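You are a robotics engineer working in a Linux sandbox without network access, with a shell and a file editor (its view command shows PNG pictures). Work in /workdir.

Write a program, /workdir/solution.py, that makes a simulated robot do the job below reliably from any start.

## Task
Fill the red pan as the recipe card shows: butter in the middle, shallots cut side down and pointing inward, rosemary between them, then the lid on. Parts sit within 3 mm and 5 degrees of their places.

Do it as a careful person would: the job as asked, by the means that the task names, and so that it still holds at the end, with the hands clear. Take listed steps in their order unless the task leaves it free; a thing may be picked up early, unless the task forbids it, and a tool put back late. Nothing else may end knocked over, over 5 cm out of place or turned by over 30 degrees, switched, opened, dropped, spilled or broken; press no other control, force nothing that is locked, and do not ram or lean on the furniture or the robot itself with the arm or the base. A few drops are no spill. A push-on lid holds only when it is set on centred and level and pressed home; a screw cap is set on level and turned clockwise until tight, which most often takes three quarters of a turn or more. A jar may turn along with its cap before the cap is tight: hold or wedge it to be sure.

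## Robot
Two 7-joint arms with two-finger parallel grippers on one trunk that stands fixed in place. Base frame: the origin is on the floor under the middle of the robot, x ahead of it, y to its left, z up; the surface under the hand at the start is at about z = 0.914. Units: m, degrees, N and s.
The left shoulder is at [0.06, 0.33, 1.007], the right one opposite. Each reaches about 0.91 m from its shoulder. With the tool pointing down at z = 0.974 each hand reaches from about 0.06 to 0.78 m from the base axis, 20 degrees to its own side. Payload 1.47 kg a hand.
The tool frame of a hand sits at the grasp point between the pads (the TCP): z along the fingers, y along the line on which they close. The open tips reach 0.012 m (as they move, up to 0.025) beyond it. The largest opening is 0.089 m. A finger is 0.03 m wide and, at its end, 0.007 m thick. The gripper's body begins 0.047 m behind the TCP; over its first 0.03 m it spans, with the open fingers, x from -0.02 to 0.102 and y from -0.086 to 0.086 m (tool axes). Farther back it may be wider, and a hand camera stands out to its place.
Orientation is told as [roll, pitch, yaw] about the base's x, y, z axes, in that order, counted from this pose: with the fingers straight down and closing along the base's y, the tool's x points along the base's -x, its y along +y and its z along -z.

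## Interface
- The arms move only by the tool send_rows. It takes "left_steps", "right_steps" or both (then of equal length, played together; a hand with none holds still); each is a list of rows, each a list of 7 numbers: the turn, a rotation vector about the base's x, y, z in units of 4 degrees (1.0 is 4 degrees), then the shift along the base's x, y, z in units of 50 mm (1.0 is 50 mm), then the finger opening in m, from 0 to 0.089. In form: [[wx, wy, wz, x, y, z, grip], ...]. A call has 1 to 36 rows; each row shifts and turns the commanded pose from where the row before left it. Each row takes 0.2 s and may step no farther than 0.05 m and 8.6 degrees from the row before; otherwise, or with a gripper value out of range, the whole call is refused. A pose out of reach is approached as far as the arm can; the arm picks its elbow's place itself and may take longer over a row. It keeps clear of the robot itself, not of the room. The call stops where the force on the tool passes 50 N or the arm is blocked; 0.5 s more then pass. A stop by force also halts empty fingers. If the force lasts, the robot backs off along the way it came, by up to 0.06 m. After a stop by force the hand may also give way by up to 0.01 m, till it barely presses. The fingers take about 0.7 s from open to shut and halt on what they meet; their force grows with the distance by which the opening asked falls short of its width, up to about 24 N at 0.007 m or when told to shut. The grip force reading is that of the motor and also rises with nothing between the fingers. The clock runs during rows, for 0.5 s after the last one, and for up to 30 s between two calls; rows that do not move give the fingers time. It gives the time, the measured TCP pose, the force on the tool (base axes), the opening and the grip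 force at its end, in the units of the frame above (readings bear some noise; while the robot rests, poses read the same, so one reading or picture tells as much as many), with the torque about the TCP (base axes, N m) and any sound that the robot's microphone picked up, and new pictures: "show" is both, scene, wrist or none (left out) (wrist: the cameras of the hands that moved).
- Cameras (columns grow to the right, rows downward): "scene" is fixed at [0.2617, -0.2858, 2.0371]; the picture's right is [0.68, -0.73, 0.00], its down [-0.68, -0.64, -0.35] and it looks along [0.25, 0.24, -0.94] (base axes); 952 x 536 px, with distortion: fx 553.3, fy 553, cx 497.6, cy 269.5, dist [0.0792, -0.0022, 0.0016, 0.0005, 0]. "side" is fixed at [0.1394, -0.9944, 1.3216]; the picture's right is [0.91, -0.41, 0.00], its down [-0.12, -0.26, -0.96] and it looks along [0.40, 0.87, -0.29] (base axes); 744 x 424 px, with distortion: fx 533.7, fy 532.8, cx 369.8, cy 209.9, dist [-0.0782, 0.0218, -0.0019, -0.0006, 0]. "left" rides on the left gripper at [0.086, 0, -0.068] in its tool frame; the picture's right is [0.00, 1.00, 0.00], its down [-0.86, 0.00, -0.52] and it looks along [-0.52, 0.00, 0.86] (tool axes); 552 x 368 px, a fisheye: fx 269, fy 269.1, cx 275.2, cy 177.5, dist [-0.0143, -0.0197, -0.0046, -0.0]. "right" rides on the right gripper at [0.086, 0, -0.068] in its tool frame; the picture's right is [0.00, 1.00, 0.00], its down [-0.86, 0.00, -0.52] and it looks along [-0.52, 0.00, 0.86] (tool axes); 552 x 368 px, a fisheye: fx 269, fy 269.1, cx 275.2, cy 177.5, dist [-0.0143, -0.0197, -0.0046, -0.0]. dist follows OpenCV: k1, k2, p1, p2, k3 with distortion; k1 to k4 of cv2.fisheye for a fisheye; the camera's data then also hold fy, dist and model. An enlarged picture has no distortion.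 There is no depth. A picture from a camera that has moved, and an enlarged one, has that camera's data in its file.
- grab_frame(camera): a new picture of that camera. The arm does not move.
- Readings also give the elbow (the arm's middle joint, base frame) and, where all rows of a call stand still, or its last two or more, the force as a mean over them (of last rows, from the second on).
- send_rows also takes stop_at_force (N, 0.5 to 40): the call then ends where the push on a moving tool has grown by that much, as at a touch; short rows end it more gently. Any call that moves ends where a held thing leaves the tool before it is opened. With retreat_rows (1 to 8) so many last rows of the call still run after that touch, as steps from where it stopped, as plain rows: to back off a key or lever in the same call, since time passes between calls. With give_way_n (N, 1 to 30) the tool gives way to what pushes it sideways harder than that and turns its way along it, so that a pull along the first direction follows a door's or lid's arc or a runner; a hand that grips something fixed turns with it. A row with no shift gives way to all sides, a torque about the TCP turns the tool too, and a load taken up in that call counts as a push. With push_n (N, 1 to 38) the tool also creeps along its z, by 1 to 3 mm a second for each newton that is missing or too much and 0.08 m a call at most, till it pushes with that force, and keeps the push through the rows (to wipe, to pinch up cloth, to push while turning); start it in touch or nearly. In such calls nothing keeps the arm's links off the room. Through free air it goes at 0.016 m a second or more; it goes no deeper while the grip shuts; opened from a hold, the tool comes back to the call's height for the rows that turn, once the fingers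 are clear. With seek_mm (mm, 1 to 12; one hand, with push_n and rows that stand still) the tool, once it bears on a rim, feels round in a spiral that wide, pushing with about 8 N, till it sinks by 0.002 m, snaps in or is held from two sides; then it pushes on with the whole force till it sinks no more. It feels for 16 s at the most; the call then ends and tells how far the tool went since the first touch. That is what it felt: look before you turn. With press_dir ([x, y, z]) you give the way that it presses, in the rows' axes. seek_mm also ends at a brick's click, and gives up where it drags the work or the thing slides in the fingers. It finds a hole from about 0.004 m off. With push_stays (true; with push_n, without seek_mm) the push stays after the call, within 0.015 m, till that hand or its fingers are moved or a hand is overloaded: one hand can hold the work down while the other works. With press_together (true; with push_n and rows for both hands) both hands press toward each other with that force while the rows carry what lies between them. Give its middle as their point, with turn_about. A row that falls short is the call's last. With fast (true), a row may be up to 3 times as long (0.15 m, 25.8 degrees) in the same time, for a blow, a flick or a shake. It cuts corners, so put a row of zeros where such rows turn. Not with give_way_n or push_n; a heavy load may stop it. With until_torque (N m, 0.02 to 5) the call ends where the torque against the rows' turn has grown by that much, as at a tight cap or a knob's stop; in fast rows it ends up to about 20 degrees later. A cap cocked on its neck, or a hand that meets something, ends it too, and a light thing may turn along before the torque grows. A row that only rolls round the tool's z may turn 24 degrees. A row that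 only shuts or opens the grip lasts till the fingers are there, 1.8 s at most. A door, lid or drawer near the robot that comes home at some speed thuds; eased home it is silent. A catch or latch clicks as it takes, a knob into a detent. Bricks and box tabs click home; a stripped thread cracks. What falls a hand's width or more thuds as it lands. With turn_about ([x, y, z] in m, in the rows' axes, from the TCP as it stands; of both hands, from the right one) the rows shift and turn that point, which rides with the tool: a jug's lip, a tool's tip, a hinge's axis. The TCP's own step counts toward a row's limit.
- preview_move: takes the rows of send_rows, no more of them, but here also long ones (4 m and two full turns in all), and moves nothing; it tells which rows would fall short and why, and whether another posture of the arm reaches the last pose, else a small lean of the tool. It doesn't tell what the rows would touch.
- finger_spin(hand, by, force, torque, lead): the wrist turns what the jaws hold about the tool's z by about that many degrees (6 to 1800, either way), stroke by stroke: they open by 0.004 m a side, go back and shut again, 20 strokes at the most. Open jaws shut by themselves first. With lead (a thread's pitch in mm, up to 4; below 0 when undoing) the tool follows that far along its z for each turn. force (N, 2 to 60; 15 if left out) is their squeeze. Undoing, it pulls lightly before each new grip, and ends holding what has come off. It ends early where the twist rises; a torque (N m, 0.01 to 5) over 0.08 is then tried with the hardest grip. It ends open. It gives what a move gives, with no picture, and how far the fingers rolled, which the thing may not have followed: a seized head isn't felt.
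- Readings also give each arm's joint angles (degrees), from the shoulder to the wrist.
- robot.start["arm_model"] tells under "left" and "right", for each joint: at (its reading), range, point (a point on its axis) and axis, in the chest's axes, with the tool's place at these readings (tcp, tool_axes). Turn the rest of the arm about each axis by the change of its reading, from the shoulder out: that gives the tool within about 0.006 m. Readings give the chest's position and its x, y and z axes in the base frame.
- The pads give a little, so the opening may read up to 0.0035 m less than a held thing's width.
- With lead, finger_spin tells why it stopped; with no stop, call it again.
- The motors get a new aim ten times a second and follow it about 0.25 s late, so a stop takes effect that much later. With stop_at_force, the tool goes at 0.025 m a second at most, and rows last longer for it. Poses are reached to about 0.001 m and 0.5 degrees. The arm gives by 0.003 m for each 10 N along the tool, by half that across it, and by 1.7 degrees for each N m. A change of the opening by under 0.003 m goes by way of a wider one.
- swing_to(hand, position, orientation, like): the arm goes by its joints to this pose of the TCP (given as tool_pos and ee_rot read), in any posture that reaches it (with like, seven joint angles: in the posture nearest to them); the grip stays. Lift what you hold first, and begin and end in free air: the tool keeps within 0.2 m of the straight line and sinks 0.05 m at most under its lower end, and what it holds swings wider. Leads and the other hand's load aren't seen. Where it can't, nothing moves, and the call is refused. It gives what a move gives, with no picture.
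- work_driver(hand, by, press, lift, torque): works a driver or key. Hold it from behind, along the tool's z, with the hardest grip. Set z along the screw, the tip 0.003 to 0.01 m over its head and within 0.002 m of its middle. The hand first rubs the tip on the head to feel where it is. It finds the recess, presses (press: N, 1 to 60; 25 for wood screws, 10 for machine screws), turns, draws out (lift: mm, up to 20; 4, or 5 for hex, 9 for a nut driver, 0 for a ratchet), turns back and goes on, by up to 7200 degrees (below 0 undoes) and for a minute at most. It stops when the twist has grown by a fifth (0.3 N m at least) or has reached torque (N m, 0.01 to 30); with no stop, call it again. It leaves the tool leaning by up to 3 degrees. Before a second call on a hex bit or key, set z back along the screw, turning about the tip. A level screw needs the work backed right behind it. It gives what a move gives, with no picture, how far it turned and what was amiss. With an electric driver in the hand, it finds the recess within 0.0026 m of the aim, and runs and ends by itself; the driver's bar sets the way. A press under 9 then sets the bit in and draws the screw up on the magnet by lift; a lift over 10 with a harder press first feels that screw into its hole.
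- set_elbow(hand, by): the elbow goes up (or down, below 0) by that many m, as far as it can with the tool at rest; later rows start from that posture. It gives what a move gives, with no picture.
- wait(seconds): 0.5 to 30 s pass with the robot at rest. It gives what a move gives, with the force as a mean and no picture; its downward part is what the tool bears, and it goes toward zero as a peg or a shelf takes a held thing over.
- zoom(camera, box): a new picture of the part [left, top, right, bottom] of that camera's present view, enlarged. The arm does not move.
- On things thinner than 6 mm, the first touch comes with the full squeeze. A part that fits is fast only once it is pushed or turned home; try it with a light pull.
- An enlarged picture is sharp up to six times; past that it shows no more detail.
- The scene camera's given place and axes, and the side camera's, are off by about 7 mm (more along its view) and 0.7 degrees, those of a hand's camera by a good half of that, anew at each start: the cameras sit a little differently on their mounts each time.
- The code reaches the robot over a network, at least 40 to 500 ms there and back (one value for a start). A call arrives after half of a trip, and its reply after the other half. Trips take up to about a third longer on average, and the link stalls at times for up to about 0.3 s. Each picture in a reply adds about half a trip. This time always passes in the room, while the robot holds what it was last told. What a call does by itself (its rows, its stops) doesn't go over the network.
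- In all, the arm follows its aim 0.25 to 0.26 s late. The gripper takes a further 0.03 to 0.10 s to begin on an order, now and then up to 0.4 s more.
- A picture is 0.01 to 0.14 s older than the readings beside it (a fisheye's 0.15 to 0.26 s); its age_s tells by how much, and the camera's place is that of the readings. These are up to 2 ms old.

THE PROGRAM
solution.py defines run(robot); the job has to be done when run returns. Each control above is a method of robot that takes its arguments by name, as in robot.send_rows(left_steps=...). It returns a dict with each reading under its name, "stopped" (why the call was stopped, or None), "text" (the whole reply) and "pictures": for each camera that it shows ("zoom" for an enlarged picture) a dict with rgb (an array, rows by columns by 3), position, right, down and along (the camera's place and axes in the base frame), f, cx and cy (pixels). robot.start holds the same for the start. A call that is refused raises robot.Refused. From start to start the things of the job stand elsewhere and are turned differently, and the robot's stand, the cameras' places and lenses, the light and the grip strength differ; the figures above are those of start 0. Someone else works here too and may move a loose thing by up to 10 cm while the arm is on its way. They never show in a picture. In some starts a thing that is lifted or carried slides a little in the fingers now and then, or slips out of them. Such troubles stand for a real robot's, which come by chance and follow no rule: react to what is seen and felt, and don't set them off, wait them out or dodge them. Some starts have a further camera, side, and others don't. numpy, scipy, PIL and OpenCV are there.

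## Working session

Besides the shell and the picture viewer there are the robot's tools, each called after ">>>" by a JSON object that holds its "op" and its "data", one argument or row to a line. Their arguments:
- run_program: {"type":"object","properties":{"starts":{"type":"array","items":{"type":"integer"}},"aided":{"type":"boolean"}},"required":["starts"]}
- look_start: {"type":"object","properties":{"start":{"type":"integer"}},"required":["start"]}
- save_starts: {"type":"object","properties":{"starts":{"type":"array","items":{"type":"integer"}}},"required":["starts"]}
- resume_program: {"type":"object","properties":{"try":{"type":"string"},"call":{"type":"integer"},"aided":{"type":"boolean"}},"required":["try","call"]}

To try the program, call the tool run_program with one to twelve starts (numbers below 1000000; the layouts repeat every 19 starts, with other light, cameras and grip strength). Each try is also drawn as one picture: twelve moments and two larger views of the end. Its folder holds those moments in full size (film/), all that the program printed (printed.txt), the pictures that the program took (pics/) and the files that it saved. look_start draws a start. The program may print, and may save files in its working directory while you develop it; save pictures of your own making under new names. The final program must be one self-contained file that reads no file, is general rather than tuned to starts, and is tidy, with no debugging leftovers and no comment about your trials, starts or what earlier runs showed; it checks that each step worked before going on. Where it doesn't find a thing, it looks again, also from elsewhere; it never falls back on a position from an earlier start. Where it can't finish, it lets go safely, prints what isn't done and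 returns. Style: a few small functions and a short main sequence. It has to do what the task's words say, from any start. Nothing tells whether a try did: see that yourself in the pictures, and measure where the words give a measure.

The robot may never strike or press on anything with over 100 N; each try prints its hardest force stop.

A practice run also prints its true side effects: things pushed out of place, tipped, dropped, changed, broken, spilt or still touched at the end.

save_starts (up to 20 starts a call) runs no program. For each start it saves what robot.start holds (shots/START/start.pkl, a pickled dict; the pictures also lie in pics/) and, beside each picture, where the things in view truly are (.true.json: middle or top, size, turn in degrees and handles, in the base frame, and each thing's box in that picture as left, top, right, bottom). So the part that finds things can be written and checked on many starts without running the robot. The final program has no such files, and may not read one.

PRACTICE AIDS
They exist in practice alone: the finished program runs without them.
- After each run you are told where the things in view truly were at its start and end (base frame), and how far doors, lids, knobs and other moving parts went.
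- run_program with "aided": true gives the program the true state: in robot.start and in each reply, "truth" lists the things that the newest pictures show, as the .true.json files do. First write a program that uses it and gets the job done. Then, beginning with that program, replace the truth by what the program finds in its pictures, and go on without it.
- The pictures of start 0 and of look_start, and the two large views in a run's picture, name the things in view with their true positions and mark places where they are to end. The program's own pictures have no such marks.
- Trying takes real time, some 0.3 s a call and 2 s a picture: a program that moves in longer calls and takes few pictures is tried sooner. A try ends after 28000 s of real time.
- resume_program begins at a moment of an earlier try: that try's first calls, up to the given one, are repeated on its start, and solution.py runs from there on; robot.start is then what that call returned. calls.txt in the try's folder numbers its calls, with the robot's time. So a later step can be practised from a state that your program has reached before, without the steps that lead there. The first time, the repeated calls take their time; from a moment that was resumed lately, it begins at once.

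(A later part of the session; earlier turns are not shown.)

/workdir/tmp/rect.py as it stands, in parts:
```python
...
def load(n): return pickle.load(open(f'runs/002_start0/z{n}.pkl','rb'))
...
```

```bash
cd /workdir; d=$(ls -d runs/* | tail -1); echo $d; cat $d/printed.txt | cut -c1-700 | grep -v '^left_\|^chest'
```

```text
runs/004_start0
go [0.3  0.42 1.2 ] 10.0 1.7 [0.2992, 0.4219, 1.2004] [-0.2, -0.1, 10.1] F [-0.6, -1.8, -0.2] w 0.0887 0.1 [43.7, -47.4, -28.8, 107.1, -22.8, 114.5, -156.5] None
time_s: 1.7
right_tool_pos: [0.3811, -0.0884, 1.2077]
right_ee_rot: [0.0, 0.0, 0.0]
right_ft_force: [-0.7, -0.2, 0.1]
right_wrist_torque: [0.05, -0.01, 0.01]
right_width: 0.0887
right_grip_force: 0.0
right_joint angles: [34.3, -8.5, 2.3, 85.9, 0.4, 102.5, -143.3]
right_elbow: [0.0663, -0.323, 1.306]
left joints allow a turn about the tool's z of: [80.0, -360.0]
{'stopped': None, 'text': 'right hand would fall short: row 1, 2, 3 (row 1: the arm is stretched; short by 0.135 m and 0.0 degrees; another posture of the arm reaches the last pose)', 'right hand would fall short': 'row 1, 2, 3 (row 1: the arm is stretched; short by 0.135 m and 0.0 degrees; another posture of the arm reaches the last pose)', 'truth': [{'name': 'red enamel pan', 'centre': [0.518, -0.184, 0.939], 'size': [0.385, 0.24, 0.05], 'yaw': -125.0, 'tilt': 0, 'foot_top_z': [0.914, 0.964]}, {'name': 'butter pat', 'centre': [0.585, 0.133, 0.934], 'size': [0.028, 0.028, 0.017], 'yaw': 139.0, 'tilt': 0, 'foot_top_z': [0.926, 0.943]}, {'name': 'shallot half', 'centre': [0.616, 0.308, 0.929]
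{'stopped': None, 'text': 'every row is in reach', 'every row is in reach': '', 'truth': [{'name': 'red enamel pan', 'centre': [0.518, -0.184, 0.939], 'size': [0.385, 0.24, 0.05], 'yaw': -125.0, 'tilt': 0, 'foot_top_z': [0.914, 0.964]}, {'name': 'butter pat', 'centre': [0.585, 0.133, 0.934], 'size': [0.028, 0.028, 0.017], 'yaw': 139.0, 'tilt': 0, 'foot_top_z': [0.926, 0.943]}, {'name': 'shallot half', 'centre': [0.616, 0.308, 0.929], 'size': [0.054, 0.034, 0.019], 'yaw': 90.0, 'tilt': 14, 'foot_top_z': [0.914, 0.945]}, {'name': 'shallot half', 'centre': [0.418, 0.319, 0.923], 'size': [0.054, 0.034, 0.019], 'yaw': -56.0, 'tilt': 0, 'foot_top_z': [0.914, 0.933]}, {'name': 'shallot half', 'cent
go [ 0.47 -0.1   1.12] 0.0 3.4 [0.4707, -0.1001, 1.1206] [0.0, 0.1, -0.1] F [-0.1, -0.7, 0.4] w 0.0887 0.1 [30.7, -0.4, -1.5, 92.1, 0.0, 88.4, -150.7] None
go [ 0.47 -0.12  1.08] -45.0 5.7 [0.4689, -0.1202, 1.0799] [0.0, 0.1, -45.1] F [-0.4, -0.1, 0.4] w 0.0887 0.1 [28.6, -3.7, -1.5, 102.6, 0.1, 81.2, -107.8] None
go [ 0.47 -0.1   1.14] -90.0 8.0 [0.4713, -0.0983, 1.1396] [0.1, -0.3, -90.0] F [0.1, 0.1, -0.3] w 0.0887 0.0 [28.7, 0.7, 0.8, 87.6, -0.3, 91.7, -60.5] None
go [ 0.45 -0.1   1.08] -135.0 10.3 [0.4501, -0.1012, 1.0802] [-0.2, -0.1, -134.6] F [-0.3, 0.1, 0.3] w 0.0887 0.1 [27.8, -5.0, 2.3, 103.9, 0.4, 81.3, -15.3] None
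go [ 0.43 -0.1   1.12] -180.0 12.6 [0.4292, -0.0997, 1.1203] [0.0, 0.4, 179.9] F [0.6, -0.5, 0.1] w 0.0887 0.0 [25.9, -7.9, 5.6, 100.3, 0.6, 87.1, 31.5] None
go [ 0.45 -0.05  1.06] -230.0 14.9 [0.4509, -0.0503, 1.0599] [0.2, 0.0, 130.0] F [-0.4, 0.3, 0.2] w 0.0887 0.0 [25.8, 0.3, 9.8, 101.2, -0.1, 78.7, 85.6] None
go [ 0.45 -0.05  1.12] -290.0 17.6 [0.4496, -0.0493, 1.1211] [-0.3, -0.3, 69.6] F [0.9, -0.2, -0.8] w 0.0887 0.1 [25.9, 1.0, 10.0, 90.5, -0.2, 88.0, 146.3] None
taken
go [ 0.56  -0.125  1.1  ] -90.0 23.9 [0.5608, -0.1253, 1.0984] [0.2, 0.3, -89.7] F [0.4, -0.1, -0.3] w 0.0887 0.0 [10.3, 13.6, 14.3, 78.8, -3.2, 87.6, -66.0] None
go [ 0.56  -0.125  1.1  ] -90.0 24.7 [0.5598, -0.1243, 1.1001] [-0.1, -0.1, -90.2] F [-0.5, 0.5, 0.2] w 0.0887 0.0 [10.6, 14.1, 14.3, 77.8, -3.5, 88.6, -65.1] None
go [ 0.56  -0.125  1.1  ] -90.0 25.7 [0.5598, -0.1258, 1.1004] [-0.1, -0.1, -89.7] F [0.3, 0.1, 0.0] w 0.0887 0.0 [10.5, 13.9, 14.3, 78.1, -3.5, 88.5, -65.8] None
grip 0.03 27.6 [0.5598, -0.1257, 1.1003] [-0.1, -0.1, -89.7] F [-0.3, 0.6, -0.3] w 0.0297 0.0 [10.5, 13.9, 14.3, 78.1, -3.5, 88.6, -65.8] None
go [ 0.56  -0.125  0.96 ] -90.0 29.1 [0.5615, -0.1242, 0.9604] [0.0, -0.1, -90.2] F [0.0, -0.1, 0.1] w 0.0297 0.0 [9.8, 14.5, 14.0, 100.3, -3.9, 65.7, -64.7] None
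go [ 0.56  -0.125  0.935] -90.0 33.7 [0.5588, -0.1242, 0.9439] [0.0, -0.1, -90.2] F [0.1, 0.8, 0.3] w 0.0297 0.1 [13.4, 14.6, 10.1, 102.7, -2.9, 63.0, -65.4] stopped in row 20 (right hand): the force on the tool changed by as much as was asked; the commanded pose now lies on the row's line, as far along as the tool got
time_s: 33.7
right_tool_pos: [0.5588, -0.1242, 0.9439]
right_ee_rot: [0.0, -0.1, -90.2]
right_ft_force: [0.1, 0.8, 0.3]
right_wrist_torque: [-0.01, 0.01, 0.02]
right_width: 0.0297
right_grip_force: 0.1
right_joint angles: [13.4, 14.6, 10.1, 102.7, -2.9, 63.0, -65.4]
right_elbow: [0.1808, -0.2914, 1.2782]
right joints allow a turn about the tool's z of: [250.0, -110.0]
stopped in row 20 (right hand): the force on the tool changed by as much as was asked; the commanded pose now lies on the row's line, as far along as the tool got
grip 0.03 34.9 [0.5589, -0.1241, 0.9439] [0.0, -0.1, -90.2] F [0.2, 0.9, 0.4] w 0.0297 0.1 [13.4, 14.6, 10.1, 102.7, -2.9, 63.0, -65.4] None
go [ 0.56  -0.125  1.03 ] -90.0 36.4 [0.56, -0.1262, 1.0296] [0.1, 0.2, -89.7] F [0.9, 0.3, 0.3] w 0.0297 0.0 [12.9, 12.1, 10.4, 91.9, -2.1, 76.0, -66.7] None
go [ 0.41 -0.02  1.03] -90.0 38.0 [0.4095, -0.0206, 1.0307] [0.2, 0.1, -89.9] F [0.1, 0.8, -0.2] w 0.0297 0.0 [22.2, -2.7, 18.9, 109.3, 0.8, 73.0, -49.2] None
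grip 0.089 39.3 [0.4099, -0.02, 1.0314] [0.2, 0.2, -89.9] F [0.5, 0.3, -0.6] w 0.0885 0.2 [22.2, -2.5, 18.9, 109.1, 0.9, 73.1, -49.3] None
go [ 0.41  -0.02   0.948] -90.0 40.5 [0.4094, -0.0186, 0.9481] [-0.2, -0.2, -89.9] F [-1.1, -1.2, 0.3] w 0.0885 0.0 [22.4, 1.1, 19.4, 118.9, -0.4, 60.3, -48.1] None
go [ 0.41 -0.02  0.92] -90.0 45.9 [0.4101, -0.0198, 0.9266] [-0.1, -0.1, -89.9] F [-0.3, -0.2, 1.3] w 0.0885 0.1 [22.4, 2.4, 19.3, 121.2, -1.0, 56.7, -47.8] stopped in row 23 (right hand): the force on the tool changed by as much as was asked; the commanded pose now lies on the row's line, as far along as the tool got
grip 0.089 47.1 [0.4101, -0.0197, 0.9266] [-0.1, -0.1, -89.9] F [-0.3, -0.4, -0.1] w 0.0885 0.1 [22.4, 2.4, 19.3, 121.2, -1.0, 56.7, -47.8] None
go [ 0.41 -0.02  0.95] -90.0 48.0 [0.4094, -0.0206, 0.9503] [0.2, 0.2, -90.4] F [0.6, 0.5, 0.2] w 0.0885 0.1 [22.3, 0.3, 19.3, 119.6, -0.1, 59.9, -47.9] None
grip 0.06 49.2 [0.4096, -0.0203, 0.9506] [0.2, 0.2, -90.4] F [0.4, -0.2, 0.7] w 0.0597 0.0 [22.3, 0.3, 19.3, 119.5, -0.1, 59.9, -47.9] None
go [ 0.41  -0.02   0.948] -90.0 50.1 [0.4101, -0.0196, 0.9472] [-0.1, -0.2, -89.9] F [-0.5, 0.7, -0.2] w 0.0597 0.2 [22.4, 1.0, 19.3, 119.2, -0.4, 60.1, -48.2] None
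go [ 0.41 -0.02  0.92] -90.0 53.6 [0.4105, -0.0196, 0.9352] [-0.1, -0.2, -89.9] F [0.3, -0.6, 0.8] w 0.0597 0.1 [22.4, 1.9, 19.3, 120.3, -0.8, 58.2, -48.0] stopped in row 14 (right hand): the force on the tool changed by as much as was asked; the commanded pose now lies on the row's line, as far along as the tool got
grip 0.06 54.9 [0.4106, -0.0196, 0.9352] [-0.1, -0.2, -89.9] F [-0.5, -0.7, 1.3] w 0.0597 0.0 [22.4, 1.9, 19.3, 120.3, -0.8, 58.2, -48.0] None
go [ 0.41 -0.02  0.95] -90.0 55.7 [0.4086, -0.0204, 0.9497] [0.3, 0.2, -89.9] F [0.1, 0.2, 0.9] w 0.0597 0.0 [22.3, 0.2, 19.4, 119.8, -0.1, 59.7, -48.4] None
grip 0.045 56.8 [0.4087, -0.0203, 0.9498] [0.3, 0.2, -89.9] F [0.1, -0.2, 0.1] w 0.0457 0.0 [22.3, 0.2, 19.4, 119.7, -0.1, 59.8, -48.4] None
go [ 0.41  -0.02   0.948] -90.0 57.7 [0.411, -0.0195, 0.9488] [-0.1, -0.2, -89.9] F [-0.3, -0.5, -0.1] w 0.0457 0.1 [22.3, 1.1, 19.3, 118.8, -0.5, 60.4, -48.2] None
go [ 0.41 -0.02  0.92] -90.0 61.0 [0.4116, -0.0204, 0.9376] [-0.1, -0.2, -89.9] F [0.2, -0.7, 0.8] w 0.0452 0.1 [22.3, 1.7, 19.3, 120.0, -0.7, 58.5, -48.2] stopped in row 13 (right hand): the force on the tool changed by as much as was asked; the commanded pose now lies on the row's line, as far along as the tool got
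grip 0.045 62.2 [0.4117, -0.0204, 0.9376] [-0.1, -0.2, -89.9] F [-1.2, -1.0, 0.3] w 0.0457 0.0 [22.3, 1.8, 19.3, 120.0, -0.7, 58.5, -48.2] None
go [ 0.41 -0.02  0.95] -90.0 63.1 [0.4089, -0.0206, 0.9499] [0.1, 0.4, -90.2] F [-0.7, -1.1, 0.2] w 0.0457 0.1 [22.2, 0.2, 19.3, 119.7, 0.2, 59.9, -48.4] None
grip 0.03 64.2 [0.4091, -0.0203, 0.9504] [0.1, 0.4, -90.2] F [-0.7, 0.4, 0.1] w 0.0298 0.1 [22.2, 0.2, 19.3, 119.6, 0.2, 59.9, -48.4] None
go [ 0.41  -0.02   0.948] -90.0 65.0 [0.4102, -0.0197, 0.9479] [-0.3, 0.0, -90.2] F [1.5, 0.7, -0.6] w 0.0298 0.0 [22.2, 1.0, 19.4, 119.0, -0.2, 60.2, -48.2] None
go [ 0.41 -0.02  0.92] -90.0 68.0 [0.4096, -0.0194, 0.9391] [-0.1, 0.0, -89.9] F [0.5, 0.3, 0.8] w 0.0288 0.0 [22.3, 1.4, 19.4, 120.1, -0.5, 58.6, -48.1] stopped in row 12 (right hand): the force on the tool changed by as much as was asked; the commanded pose now lies on the row's line, as far along as the tool got
grip 0.03 69.3 [0.4098, -0.0195, 0.9391] [-0.1, 0.0, -89.9] F [0.3, -0.4, 0.0] w 0.0288 0.1 [22.3, 1.5, 19.4, 120.1, -0.5, 58.6, -48.1] None
go [ 0.41 -0.02  0.95] -90.0 70.1 [0.4095, -0.0193, 0.95] [-0.1, 0.0, -89.9] F [-0.8, -1.0, -1.0] w 0.0295 0.1 [22.3, 0.7, 19.4, 119.1, -0.2, 60.3, -48.3] None
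grip 0.012 71.6 [0.4096, -0.0191, 0.9502] [-0.1, 0.0, -89.9] F [-0.1, 0.0, 0.6] w 0.0123 0.1 [22.3, 0.7, 19.4, 119.0, -0.2, 60.3, -48.3] None
go [ 0.41  -0.02   0.948] -90.0 72.5 [0.4099, -0.0214, 0.9481] [-0.1, 0.0, -89.9] F [-0.1, 0.0, -0.2] w 0.0123 0.1 [22.1, 0.6, 19.3, 119.5, -0.1, 60.0, -48.6] None
go [ 0.41 -0.02  0.92] -90.0 75.4 [0.4107, -0.0206, 0.9392] [-0.1, 0.0, -89.9] F [0.3, -0.9, 1.5] w 0.0123 0.1 [22.2, 1.4, 19.3, 120.1, -0.5, 58.6, -48.3] stopped in row 12 (right hand): the force on the tool changed by as much as was asked; the commanded pose now lies on the row's line, as far along as the tool got
grip 0.012 76.7 [0.4108, -0.0205, 0.9392] [-0.1, 0.0, -89.9] F [-0.9, -0.6, 0.4] w 0.0123 0.0 [22.2, 1.4, 19.3, 120.1, -0.5, 58.6, -48.3] None
go [ 0.41 -0.02  0.95] -90.0 77.7 [0.4096, -0.0201, 0.9491] [0.0, 0.0, -89.9] F [0.2, -0.2, -0.5] w 0.0123 0.0 [22.2, 0.7, 19.4, 119.2, -0.2, 60.1, -48.4] None
grip 0.089 79.2 [0.4099, -0.0201, 0.9493] [0.2, -0.2, -90.0] F [0.6, 0.3, -0.3] w 0.0886 0.1 [22.3, 0.7, 19.5, 119.2, -0.6, 60.2, -47.9] None
go [ 0.41 -0.02  1.05] -90.0 80.5 [0.4101, -0.0196, 1.0501] [0.1, 0.3, -90.0] F [0.1, 0.0, -0.1] w 0.0886 0.0 [21.9, -2.7, 19.1, 106.2, 1.0, 76.1, -49.3] None
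go [ 0.521 -0.381  1.08 ] -90.0 83.2 [0.5215, -0.3804, 1.0816] [-0.2, 0.1, -90.2] F [-0.2, 0.4, 0.5] w 0.0886 0.0 [2.0, -2.7, -8.1, 101.0, -0.3, 81.7, -95.8] None
go [ 0.521 -0.381  1.   ] -90.0 84.6 [0.5222, -0.3812, 0.9994] [0.0, -0.4, -90.2] F [-0.8, 0.3, -0.9] w 0.0886 0.0 [1.9, -2.0, -8.0, 113.9, -0.7, 68.1, -95.5] None
go [ 0.521 -0.381  1.1  ] -90.0 86.6 [0.5203, -0.3804, 1.0991] [0.1, 0.0, -89.7] F [0.7, -0.2, 0.1] w 0.0886 0.1 [1.9, -2.9, -7.9, 98.5, -0.4, 84.2, -96.2] None
go [0.585 0.133 1.   ] 49.0 89.9 [0.5858, 0.1318, 0.9982] [0.1, 0.3, 48.9] F [-0.1, 0.0, -0.6] w 0.0887 0.0 [46.6, 19.5, -31.5, 89.8, 10.7, 73.9, -117.4] None
go [0.499 0.23  1.   ] 92.0 92.3 [0.4973, 0.2315, 1.0008] [-0.1, -0.3, 92.3] F [-1.0, 0.5, 0.2] w 0.0887 0.2 [49.4, -6.3, -35.0, 117.0, -4.3, 68.2, -71.6] None
go [0.418 0.319 1.   ] 124.0 94.6 [0.4196, 0.3182, 1.0012] [-0.1, 0.2, 123.9] F [-0.6, 0.2, 0.5] w 0.0887 0.1 [40.6, -27.7, -33.0, 133.1, -15.4, 71.0, -40.3] None
go [0.378 0.255 1.   ] 175.0 97.1 [0.377, 0.2551, 0.9987] [0.2, 0.1, 174.8] F [0.9, 0.2, 0.1] w 0.0887 0.1 [32.5, -31.1, -16.1, 139.2, -8.6, 70.9, 16.2] None
go [0.71  0.264 1.   ] 194.0 100.0 [0.7117, 0.264, 1.0] [-0.2, -0.1, -165.9] F [0.5, -0.6, 0.2] w 0.0887 0.0 [18.0, 43.2, -24.3, 52.2, 16.2, 87.5, 13.1] None
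```

```bash
cd /workdir; cat > tmp/mg.py <<'E'
import sys,cv2,numpy as np,os
def mont(files,out,cols=3,w=552,h=368):
    ims=[]
    for f in files:
        im=cv2.imread(f) if isinstance(f,str) else f
        s=min(w/im.shape[1],h/im.shape[0]); im=cv2.resize(im,None,fx=s,fy=s,interpolation=cv2.INTER_AREA)
        o=np.zeros((h,w,3),np.uint8);o[:im.shape[0],:im.shape[1]]=im[:h,:w]
        if isinstance(f,str): cv2.putText(o,os.path.basename(f),(3,15),0,.5,(0,255,255),1)
        ims.append(o)
    while len(ims)%cols: ims.append(ims[0]*0)
    cv2.imwrite(out,np.vstack([np.hstack(ims[i:i+cols]) for i in range(0,len(ims),cols)]))
if __name__=='__main__': mont(sys.argv[3:],sys.argv[1],int(sys.argv[2]))
E
d=runs/004_start0; python3 tmp/mg.py tmp/a.png 3 $d/x0[0245789]*.png $d/x1[01]*.png; python3 tmp/mg.py tmp/b.png 3 $d/x1[2-9]*.png $d/x2*.png
```

```text
(no output)
```

View /workdir/tmp/a.png

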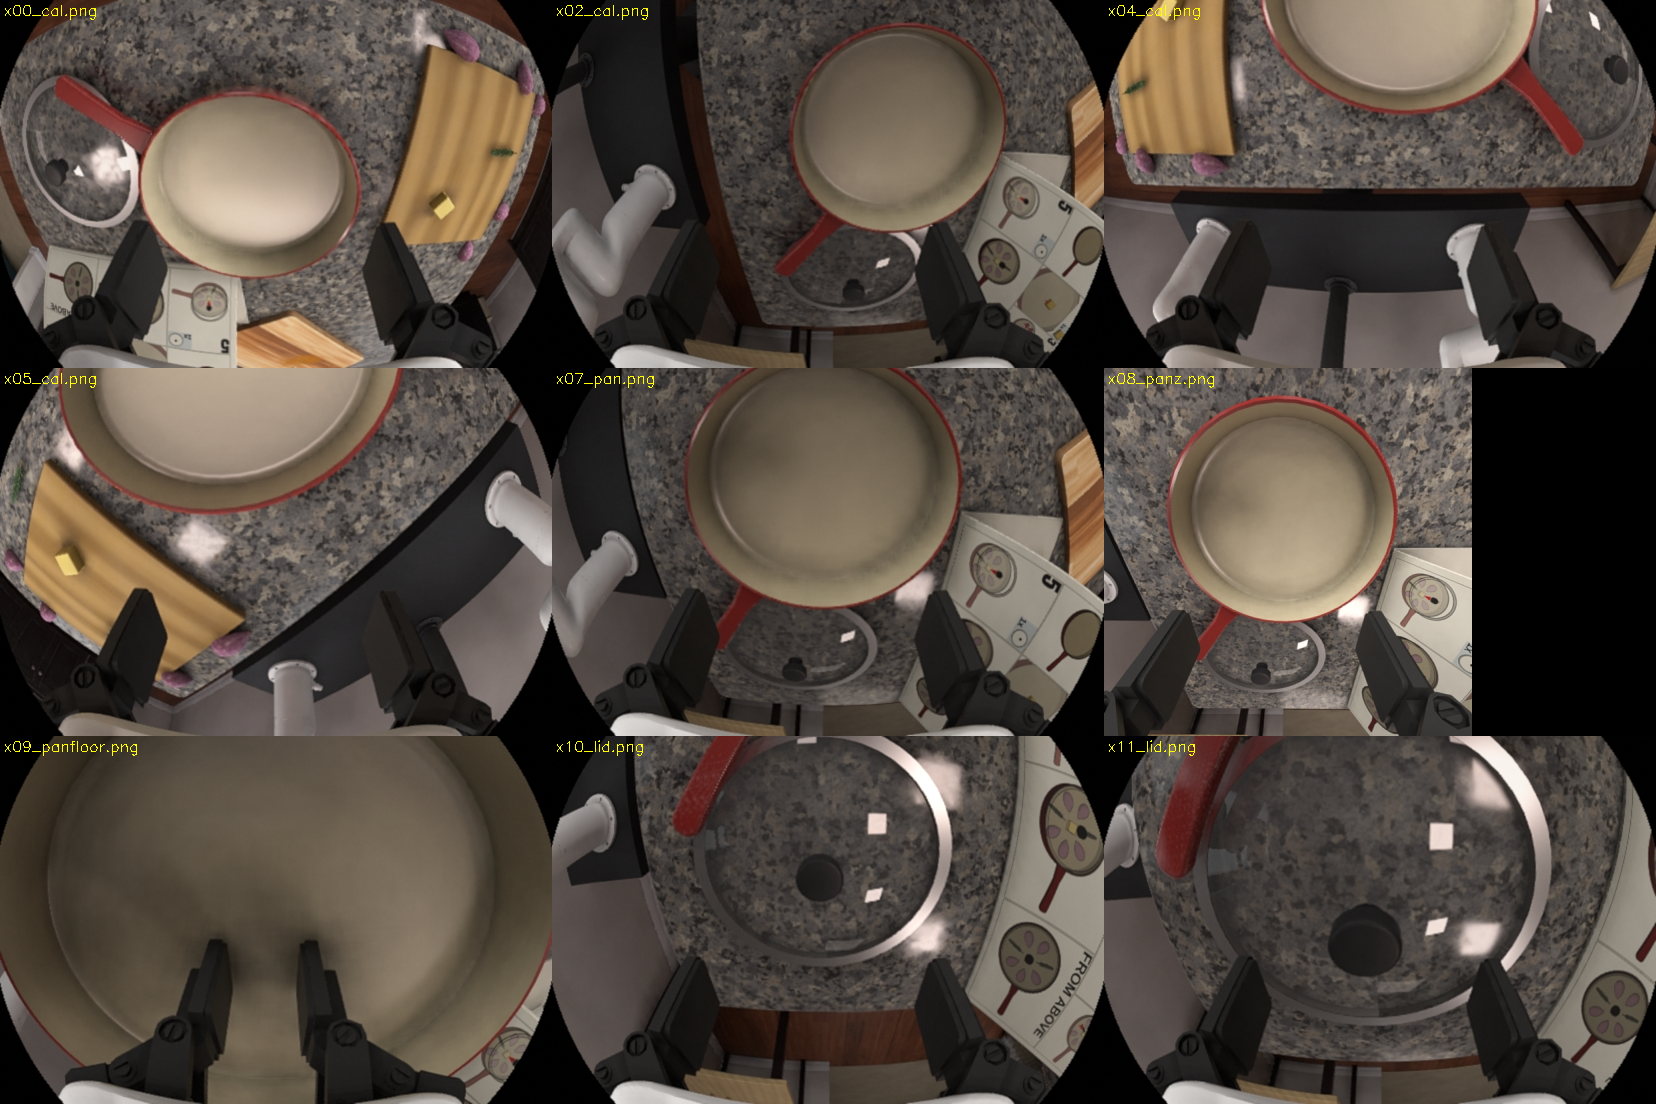

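View /workdir/tmp/b.png

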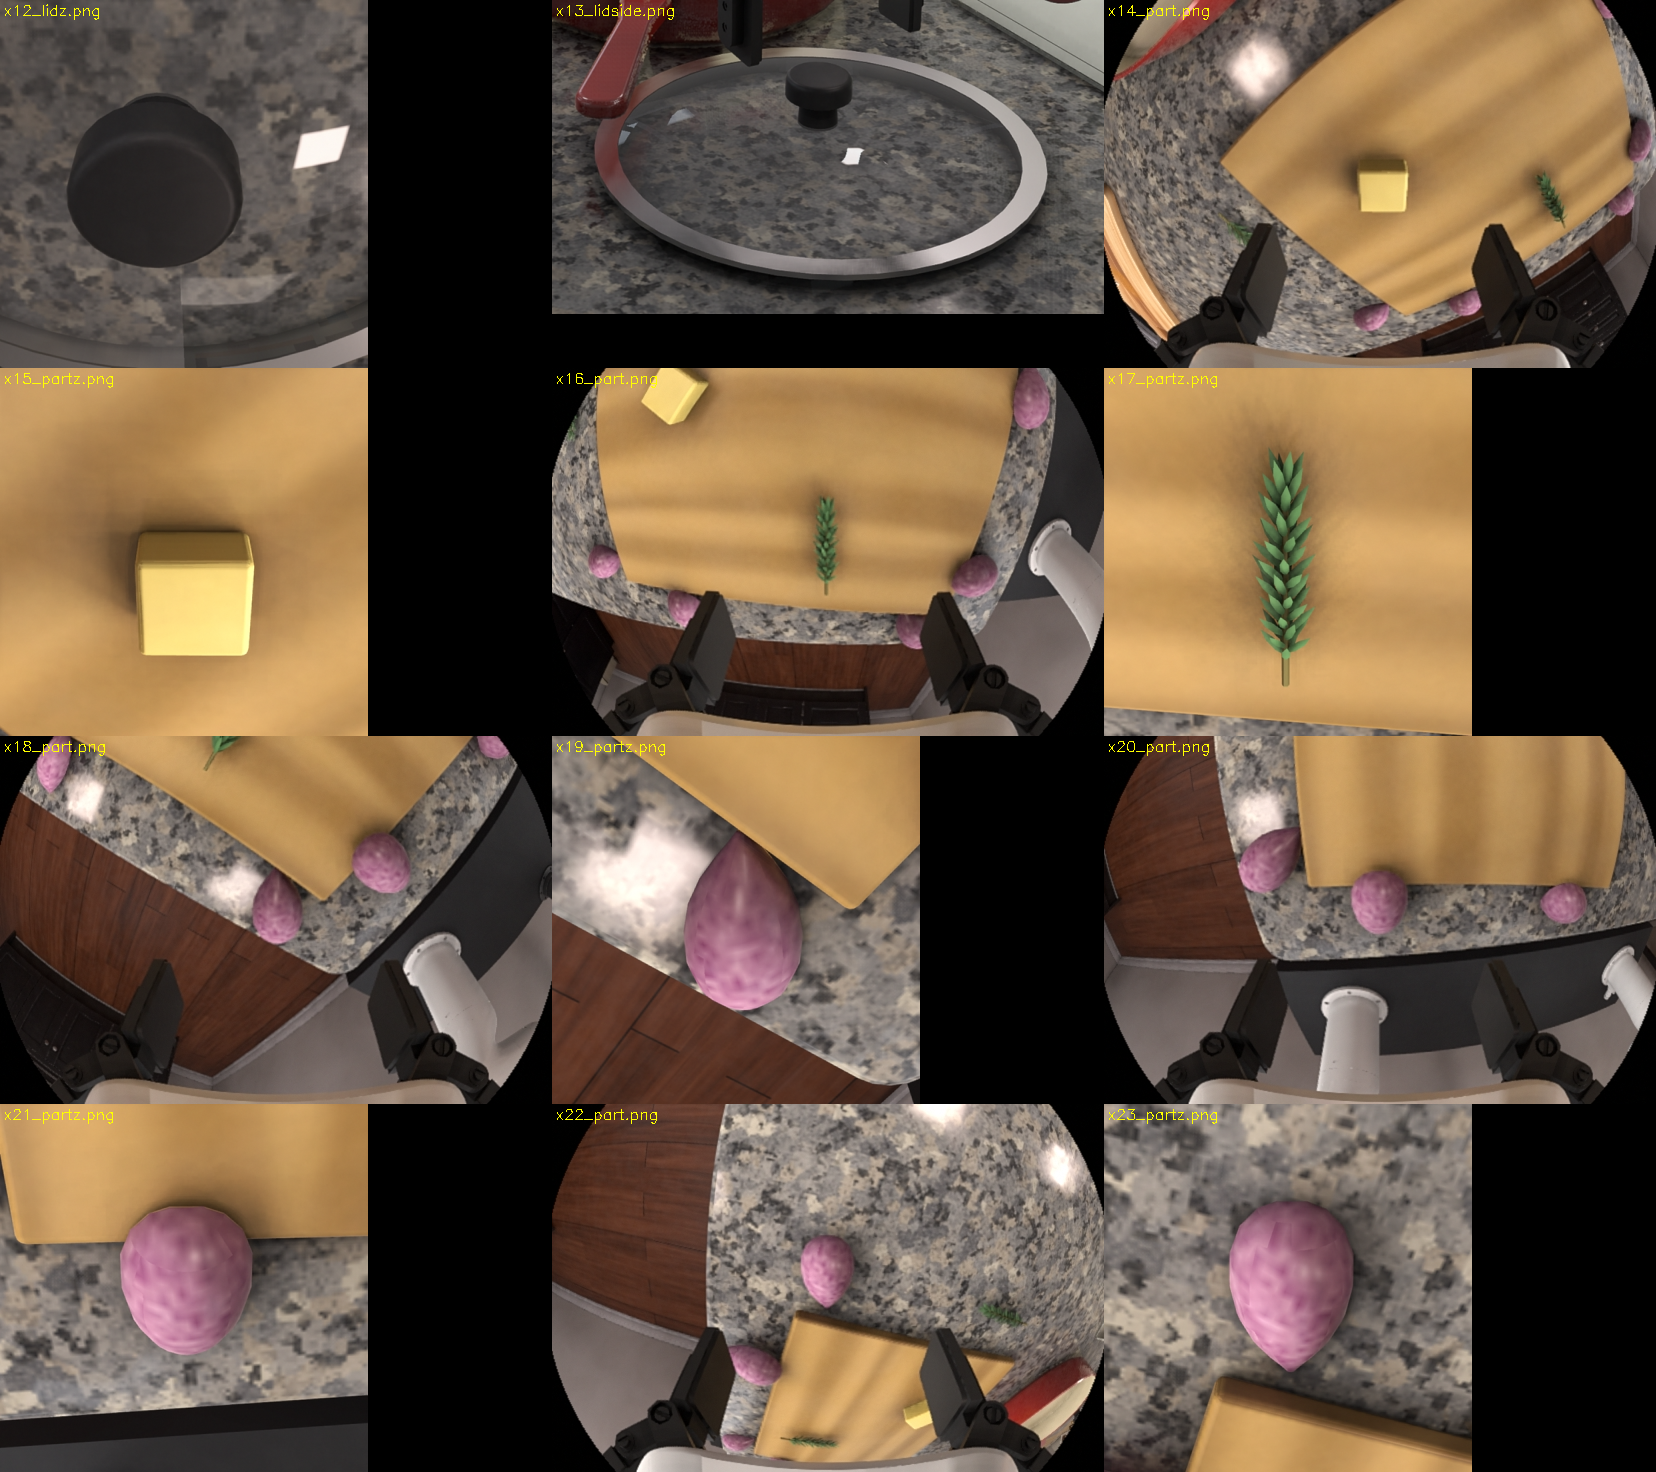

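```bash
cd /workdir; cat > tmp/lay.py <<'E'
import json,pickle,numpy as np,cv2
def things(s):
    th={}
    for c in ['scene','side','left','right']:
        for t in json.load(open(f'/workdir/shots/{s}/pics/000_{c}.true.json'))['things']:
            th[(t['name'],tuple(t['centre']))]=t
    return list(th.values())
if __name__=='__main__':
  outs=[]
  for s in range(19):
    T=things(s);b=[t for t in T if 'board' in t['name']][0]
    im=np.full((380,380,3),255,np.uint8);S=800
    c=np.array(b['centre'][:2])
    def px(p): p=np.atleast_2d(p)-c; return np.c_[190-p[:,1]*S,190-p[:,0]*S]
    def poly(t,pts,col,th=1):
        a=np.radians(t['yaw']);R=np.array([[np.cos(a),-np.sin(a)],[np.sin(a),np.cos(a)]])
        cv2.polylines(im,[np.int32(px(np.array(pts)@R.T+t['centre'][:2])*16)],True,col,th,cv2.LINE_AA,4)
    def box(a,b,x=0,y=0): return [[x+a,y+b],[x-a,y+b],[x-a,y-b],[x+a,y-b]]
    poly(b,box(.115,.14),(0,120,200),2)
    for t in T:
        n=t['name']
        if 'shallot' in n:
            h=[(-.027,0),(-.025,.008),(-.018,.0145),(-.008,.017),(.003,.0155),(.015,.009),(.027,0)]
            poly(t,h+[(x,-y) for x,y in h[::-1]],(150,0,150),2)
            for sg in(1,-1): poly(t,box(.015,.0035,-.007,sg*.0265),(120,120,120))
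        elif 'rosem' in n:
            poly(t,box(.036,.008),(0,150,0),2)
            for sg in(1,-1): poly(t,box(.015,.0035,0,sg*.0175),(120,120,120))
        elif 'butter' in n: poly(t,box(.014,.014),(0,200,200),2)
        elif 'enamel' in n: poly(t,[(-.0725+.12*np.cos(a),.12*np.sin(a)) for a in np.linspace(0,6.28,50)],(0,0,200));continue
        else: continue
        if t['tilt']: cv2.putText(im,str(t['tilt']),tuple(np.int32(px(t['centre'][:2])[0]+[-8,4])),0,.4,(0,0,0),1)
    for sh,col in(((.06,.33),(255,0,0)),((.06,-.33),(0,0,255))): cv2.circle(im,tuple(np.int32(px(np.array(sh))[0])),int(.69*S),col)
    cv2.putText(im,str(s),(5,20),0,.7,(0,0,0),2);cv2.rectangle(im,(0,0),(379,379),(0,0,0))
    outs.append(im)
  outs.append(outs[0]*0)
  cv2.imwrite('tmp/lay.png',np.vstack([np.hstack(outs[i:i+5]) for i in range(0,20,5)]))
E
python3 tmp/lay.py
```

```text
(no output)
```

View /workdir/tmp/lay.png

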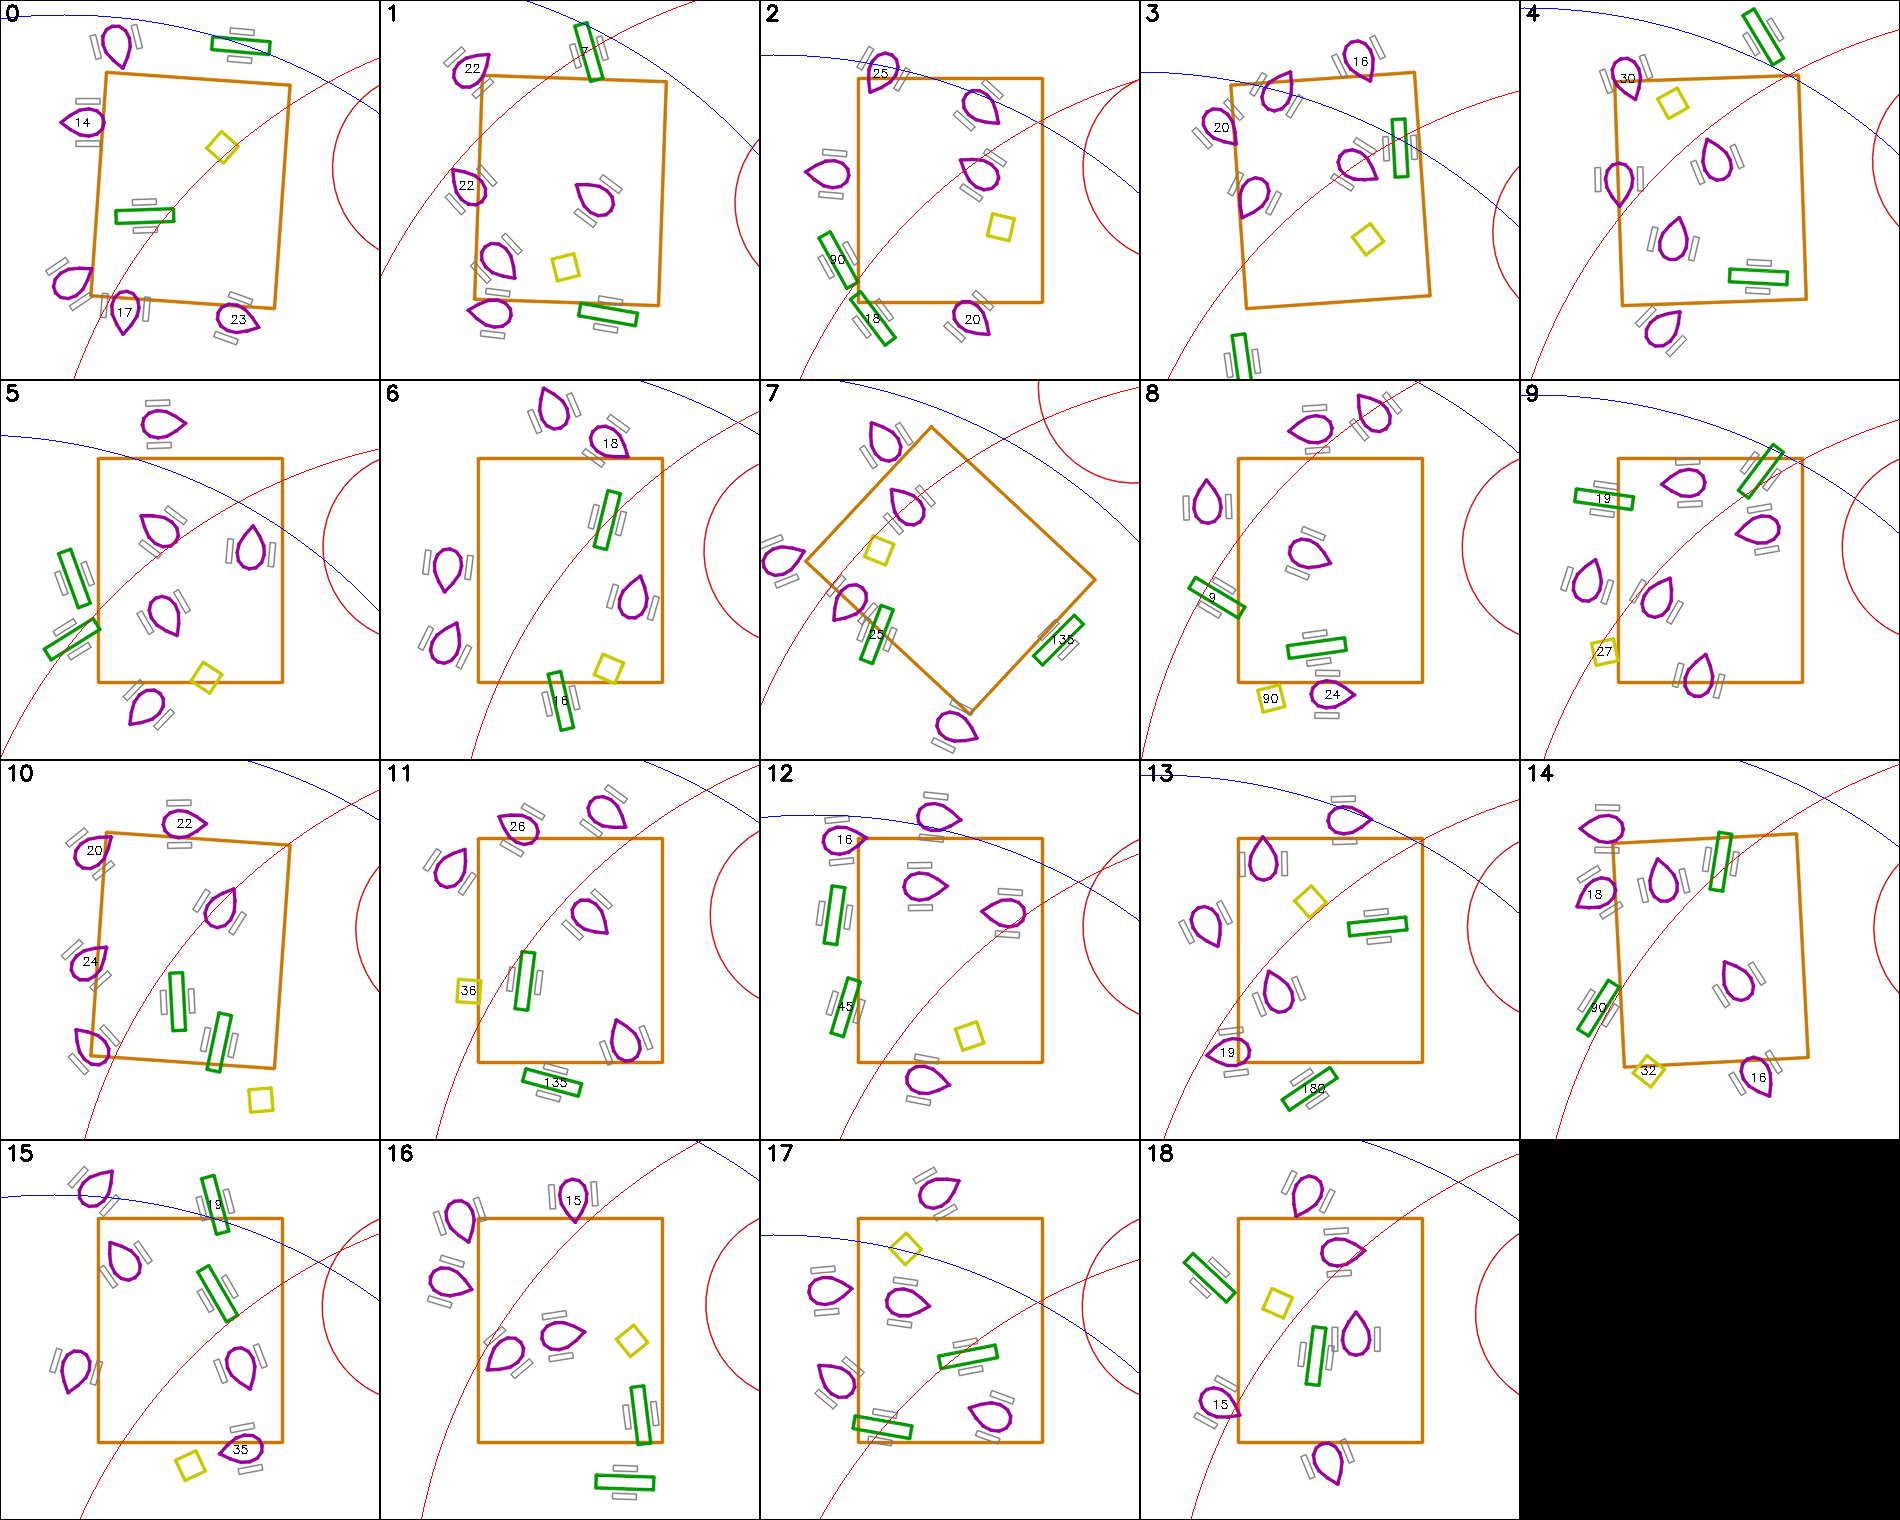

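```bash
cd /workdir; cat > tmp/cal0.py <<'E'
import numpy as np,cv2,pickle,time,itertools
from scipy.spatial.transform import Rotation as Rot
from scipy.optimize import least_squares
class View:
    def __init__(s,p,fix=np.zeros(6)):
        s.pic=p;s.rgb=p['rgb'];A=np.array([p['right'],p['down'],p['along']]).T
        U,_,V=np.linalg.svd(A);A=U@V
        s.R=A@Rot.from_rotvec(fix[:3]).as_matrix();s.p=np.array(p['position'])+A@fix[3:6]
        s.f=np.array([p['f'],p.get('fy',p['f'])]);s.c=np.array([p['cx'],p['cy']]);s.model=p.get('model');s.k=p.get('dist')
        if len(fix)>6: s.f=s.f*(1+fix[6]); s.c=s.c+fix[7:9]*300
    def project(s,P):
        q=(P-s.p)@s.R
        if s.model=='fisheye':
            r=np.hypot(q[...,0],q[...,1])+1e-12;t=np.arctan2(r,q[...,2]);t=np.minimum(t,1.3);t2=t*t;k=s.k
            xy=q[...,:2]*(t*(1+t2*(k[0]+t2*(k[1]+t2*(k[2]+t2*k[3]))))/r)[...,None]
        else: xy=q[...,:2]/np.maximum(q[...,2:],1e-6)
        return xy*s.f+s.c
    def rays(s,uv):
        xy=(uv-s.c)/s.f
        if s.model=='fisheye':
            d=np.linalg.norm(xy,axis=-1)+1e-12;t=d.copy();k=s.k
            for _ in range(8): t2=t*t;t=d/(1+t2*(k[0]+t2*(k[1]+t2*(k[2]+t2*k[3]))))
            q=np.concatenate([xy*(np.sin(t)/d)[...,None],np.cos(t)[...,None]],-1)
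        else: q=np.concatenate([xy,np.ones_like(xy[...,:1])],-1)
        return q@s.R.T
    def hit(s,uv,z):
        d=s.rays(uv);return s.p+d*((z-s.p[2])/d[...,2])[...,None]
    def ortho(s,c,half,res,z):
        n=int(2*half/res);a=(np.arange(n)-(n-1)/2)*res
        P=np.stack(np.broadcast_arrays(c[0]+a[None,:],c[1]+a[:,None],z),-1)
        uv=s.project(P).astype(np.float32)
        return cv2.remap(s.rgb,uv[...,0],uv[...,1],cv2.INTER_CUBIC),P,uv
def match(pics,fix,c,search):
    O=[]
    for p in pics:
        v=View(p,fix);im,P,uv=v.ortho(c,.3,.001,.914)
        ok=(uv[...,0]>5)&(uv[...,0]<546)&(uv[...,1]>5)&(uv[...,1]<300)&(np.linalg.norm(uv-v.c,axis=-1)<230)
        ok&=np.linalg.norm(P-v.p,axis=-1)<1.5*(v.p[2]-.914)
        g=cv2.cvtColor(im,7).astype(np.float32);g=cv2.GaussianBlur(g,(0,0),1)-cv2.GaussianBlur(g,(0,0),5)
        O.append((v,g,P,cv2.erode(ok.astype(np.uint8),np.ones((25,25)))>0))
    M=[];h=12
    for i,j in itertools.combinations(range(len(O)),2):
        vi,gi,P,oi=O[i];vj,gj,_,oj=O[j];a=[];b=[]
        for y in range(40,560,16):
            for x in range(40,560,16):
                if not(oi[y,x] and oj[y,x]): continue
                r=cv2.matchTemplate(gj[y-h-search:y+h+search+1,x-h-search:x+h+search+1],gi[y-h:y+h+1,x-h:x+h+1],cv2.TM_CCOEFF_NORMED)
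                _,m,_,(u,w)=cv2.minMaxLoc(r)
                if m<.8 or not(0<u<2*search and 0<w<2*search): continue
                cx=2*m-r[w,u-1]-r[w,u+1];cy=2*m-r[w-1,u]-r[w+1,u]
                if min(cx,cy)<.04: continue
                d=np.array([u+(r[w,u+1]-r[w,u-1])/2/cx-search,w+(r[w+1,u]-r[w-1,u])/2/cy-search,0])*.001
                a.append(P[y,x]);b.append(P[y,x]+d)
        if a: M.append((i,j,vi.project(np.array(a)),vj.project(np.array(b))))
    return M
def solve(pics,M,x0):
    def res(x):
        V=[View(p,x) for p in pics]
        return np.concatenate([(V[i].hit(a,.914)-V[j].hit(b,.914))[:,:2].ravel() for i,j,a,b in M])*1000
    x=x0
    for sc in (3,1,.3): x=least_squares(res,x,loss='cauchy',f_scale=sc,x_scale=.001).x
    V=[View(p,x) for p in pics]
    return x,res(x),[(i,j,len(a),np.round(np.median((V[i].hit(a,.914)-V[j].hit(b,.914))[:,:2],0)*1000,2).tolist()) for i,j,a,b in M]
if __name__=='__main__':
    L=pickle.load(open('runs/004_start0/log.pkl','rb'))
    for l in L[:8]+L[14:24:2]:
        v=View(l['pic']);print(l['hand'],np.round(l['R'].T@(v.p-l['p'])*1000,2),np.round(Rot.from_matrix(l['R'].T@v.R).as_rotvec(degrees=True),2),l['pic']['age_s'])
    pics=[L[i]['pic'] for i in (0,1,2,3,4,5,6,7,10)]
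    t=time.time();x=np.zeros(6)
    M=match(pics,x,(.5,-.1),20);x,r,pp=solve(pics,M,x);print(np.degrees(x[:3]),x[3:]*1000,np.median(abs(r)),len(r),time.time()-t)
    M=match(pics,x,(.5,-.1),3);x,r,pp=solve(pics,M,x);print(np.degrees(x[:3]),x[3:]*1000,np.median(abs(r)),len(r));print(pp)
    x,r,pp=solve(pics,M,np.r_[x,0,0,0]);print(np.degrees(x[:3]),x[3:]*1000,np.median(abs(r)),len(r));print(pp)
E
python3 tmp/cal0.py
```

```text
right [ 87.62   0.25 -68.45] [-24.6  -24.46  87.5 ] 0.191
right [ 87.31  -0.79 -68.95] [-24.55 -24.24  87.56] 0.177
right [ 86.44  -1.08 -69.76] [-24.47 -24.11  87.52] 0.193
right [ 86.15  -0.77 -69.05] [-24.25 -24.21  87.54] 0.186
right [ 85.68  -0.15 -69.  ] [-24.23 -24.38  87.5 ] 0.188
right [ 85.87   0.89 -68.7 ] [-24.31 -24.46  87.41] 0.171
right [ 87.27   0.87 -68.96] [-24.46 -24.57  87.41] 0.162
right [ 86.39  -1.07 -69.05] [-24.46 -24.2   87.65] 0.17
left [ 85.81  -0.65 -67.25] [-24.39 -24.71  87.47] 0.237
left [ 86.38  -1.64 -66.95] [-24.45 -24.57  87.62] 0.246
left [ 87.11  -1.38 -67.29] [-24.3  -24.51  87.52] 0.242
left [ 87.51  -0.49 -67.65] [-24.21 -24.34  87.58] 0.248
left [ 87.81  -0.52 -65.05] [-24.29 -24.37  87.53] 0.232
[-0.16534753  0.17413599 -0.16500894] [4.89691482 2.99661943 7.5541002 ] 0.2982322901355916 5356 5.813772916793823
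[-0.15926188  0.17785586 -0.16001545] [4.86700388 3.03243592 7.55382152] 0.25019966373954206 4608
[(0, 1, 113, [1.41, 0.99]), (0, 2, 92, [0.22, 0.19]), (0, 3, 81, [0.28, -0.01]), (0, 4, 107, [0.22, 0.07]), (0, 5, 72, [0.59, 0.16]), (0, 6, 76, [0.41, 0.2]), (0, 7, 39, [0.19, 0.23]), (0, 8, 10, [-0.06, 1.33]), (1, 2, 104, [-1.34, -0.92]), (1, 3, 66, [-1.47, -1.12]), (1, 4, 95, [-1.58, -1.04]), (1, 5, 59, [-1.05, -0.73]), (1, 6, 42, [-0.7, -0.53]), (1, 7, 45, [-1.35, -0.85]), (1, 8, 4, [-2.25, -0.1]), (2, 3, 100, [-0.04, -0.23]), (2, 4, 137, [-0.11, -0.13]), (2, 5, 86, [0.2, 0.05]), (2, 6, 61, [0.25, 0.12]), (2, 7, 83, [-0.02, 0.1]), (2, 8, 14, [-0.1, 1.21]), (3, 4, 131, [0.02, 0.04]), (3, 5, 104, [0.23, 0.2]), (3, 6, 74, [0.19, 0.24]), (3, 7, 61, [0.08, 0.33]), (4, 5, 119, [0.23, 0.16]), (4, 6, 85, [0.2, 0.23]), (4, 7, 62, [0.06, 0.15]), (4, 8, 28, [0.1, 1.23]), (5, 6, 71, [-0.05, 0.1]), (5, 7, 53, [-0.3, 0.0]), (6, 7, 27, [-0.33, -0.03]), (7, 8, 3, [-0.18, 1.23])]
[-0.27830529  0.63309626 -0.16221142] [ 4.8136816   2.93578153  8.41607188 -2.51742762  6.5473427   1.59032731] 0.2193427904987333 4608
[(0, 1, 113, [1.42, 1.0]), (0, 2, 92, [0.2, 0.15]), (0, 3, 81, [0.22, -0.02]), (0, 4, 107, [0.27, 0.07]), (0, 5, 72, [0.55, 0.11]), (0, 6, 76, [0.43, 0.1]), (0, 7, 39, [0.24, 0.12]), (0, 8, 10, [-0.11, 1.2]), (1, 2, 104, [-1.36, -0.89]), (1, 3, 66, [-1.46, -1.07]), (1, 4, 95, [-1.49, -0.9]), (1, 5, 59, [-1.1, -0.77]), (1, 6, 42, [-0.8, -0.68]), (1, 7, 45, [-1.33, -0.93]), (1, 8, 4, [-2.1, 0.15]), (2, 3, 100, [-0.09, -0.19]), (2, 4, 137, [-0.06, -0.07]), (2, 5, 86, [0.19, 0.01]), (2, 6, 61, [0.23, 0.06]), (2, 7, 83, [0.07, 0.05]), (2, 8, 14, [0.03, 1.22]), (3, 4, 131, [0.06, 0.07]), (3, 5, 104, [0.25, 0.12]), (3, 6, 74, [0.22, 0.13]), (3, 7, 61, [0.11, 0.23]), (4, 5, 119, [0.19,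 0.07]), (4, 6, 85, [0.14, 0.13]), (4, 7, 62, [0.04, 0.04]), (4, 8, 28, [0.44, 1.38]), (5, 6, 71, [-0.07, 0.07]), (5, 7, 53, [-0.18, -0.03]), (6, 7, 27, [-0.19, 0.0]), (7, 8, 3, [0.02, 1.28])]
```

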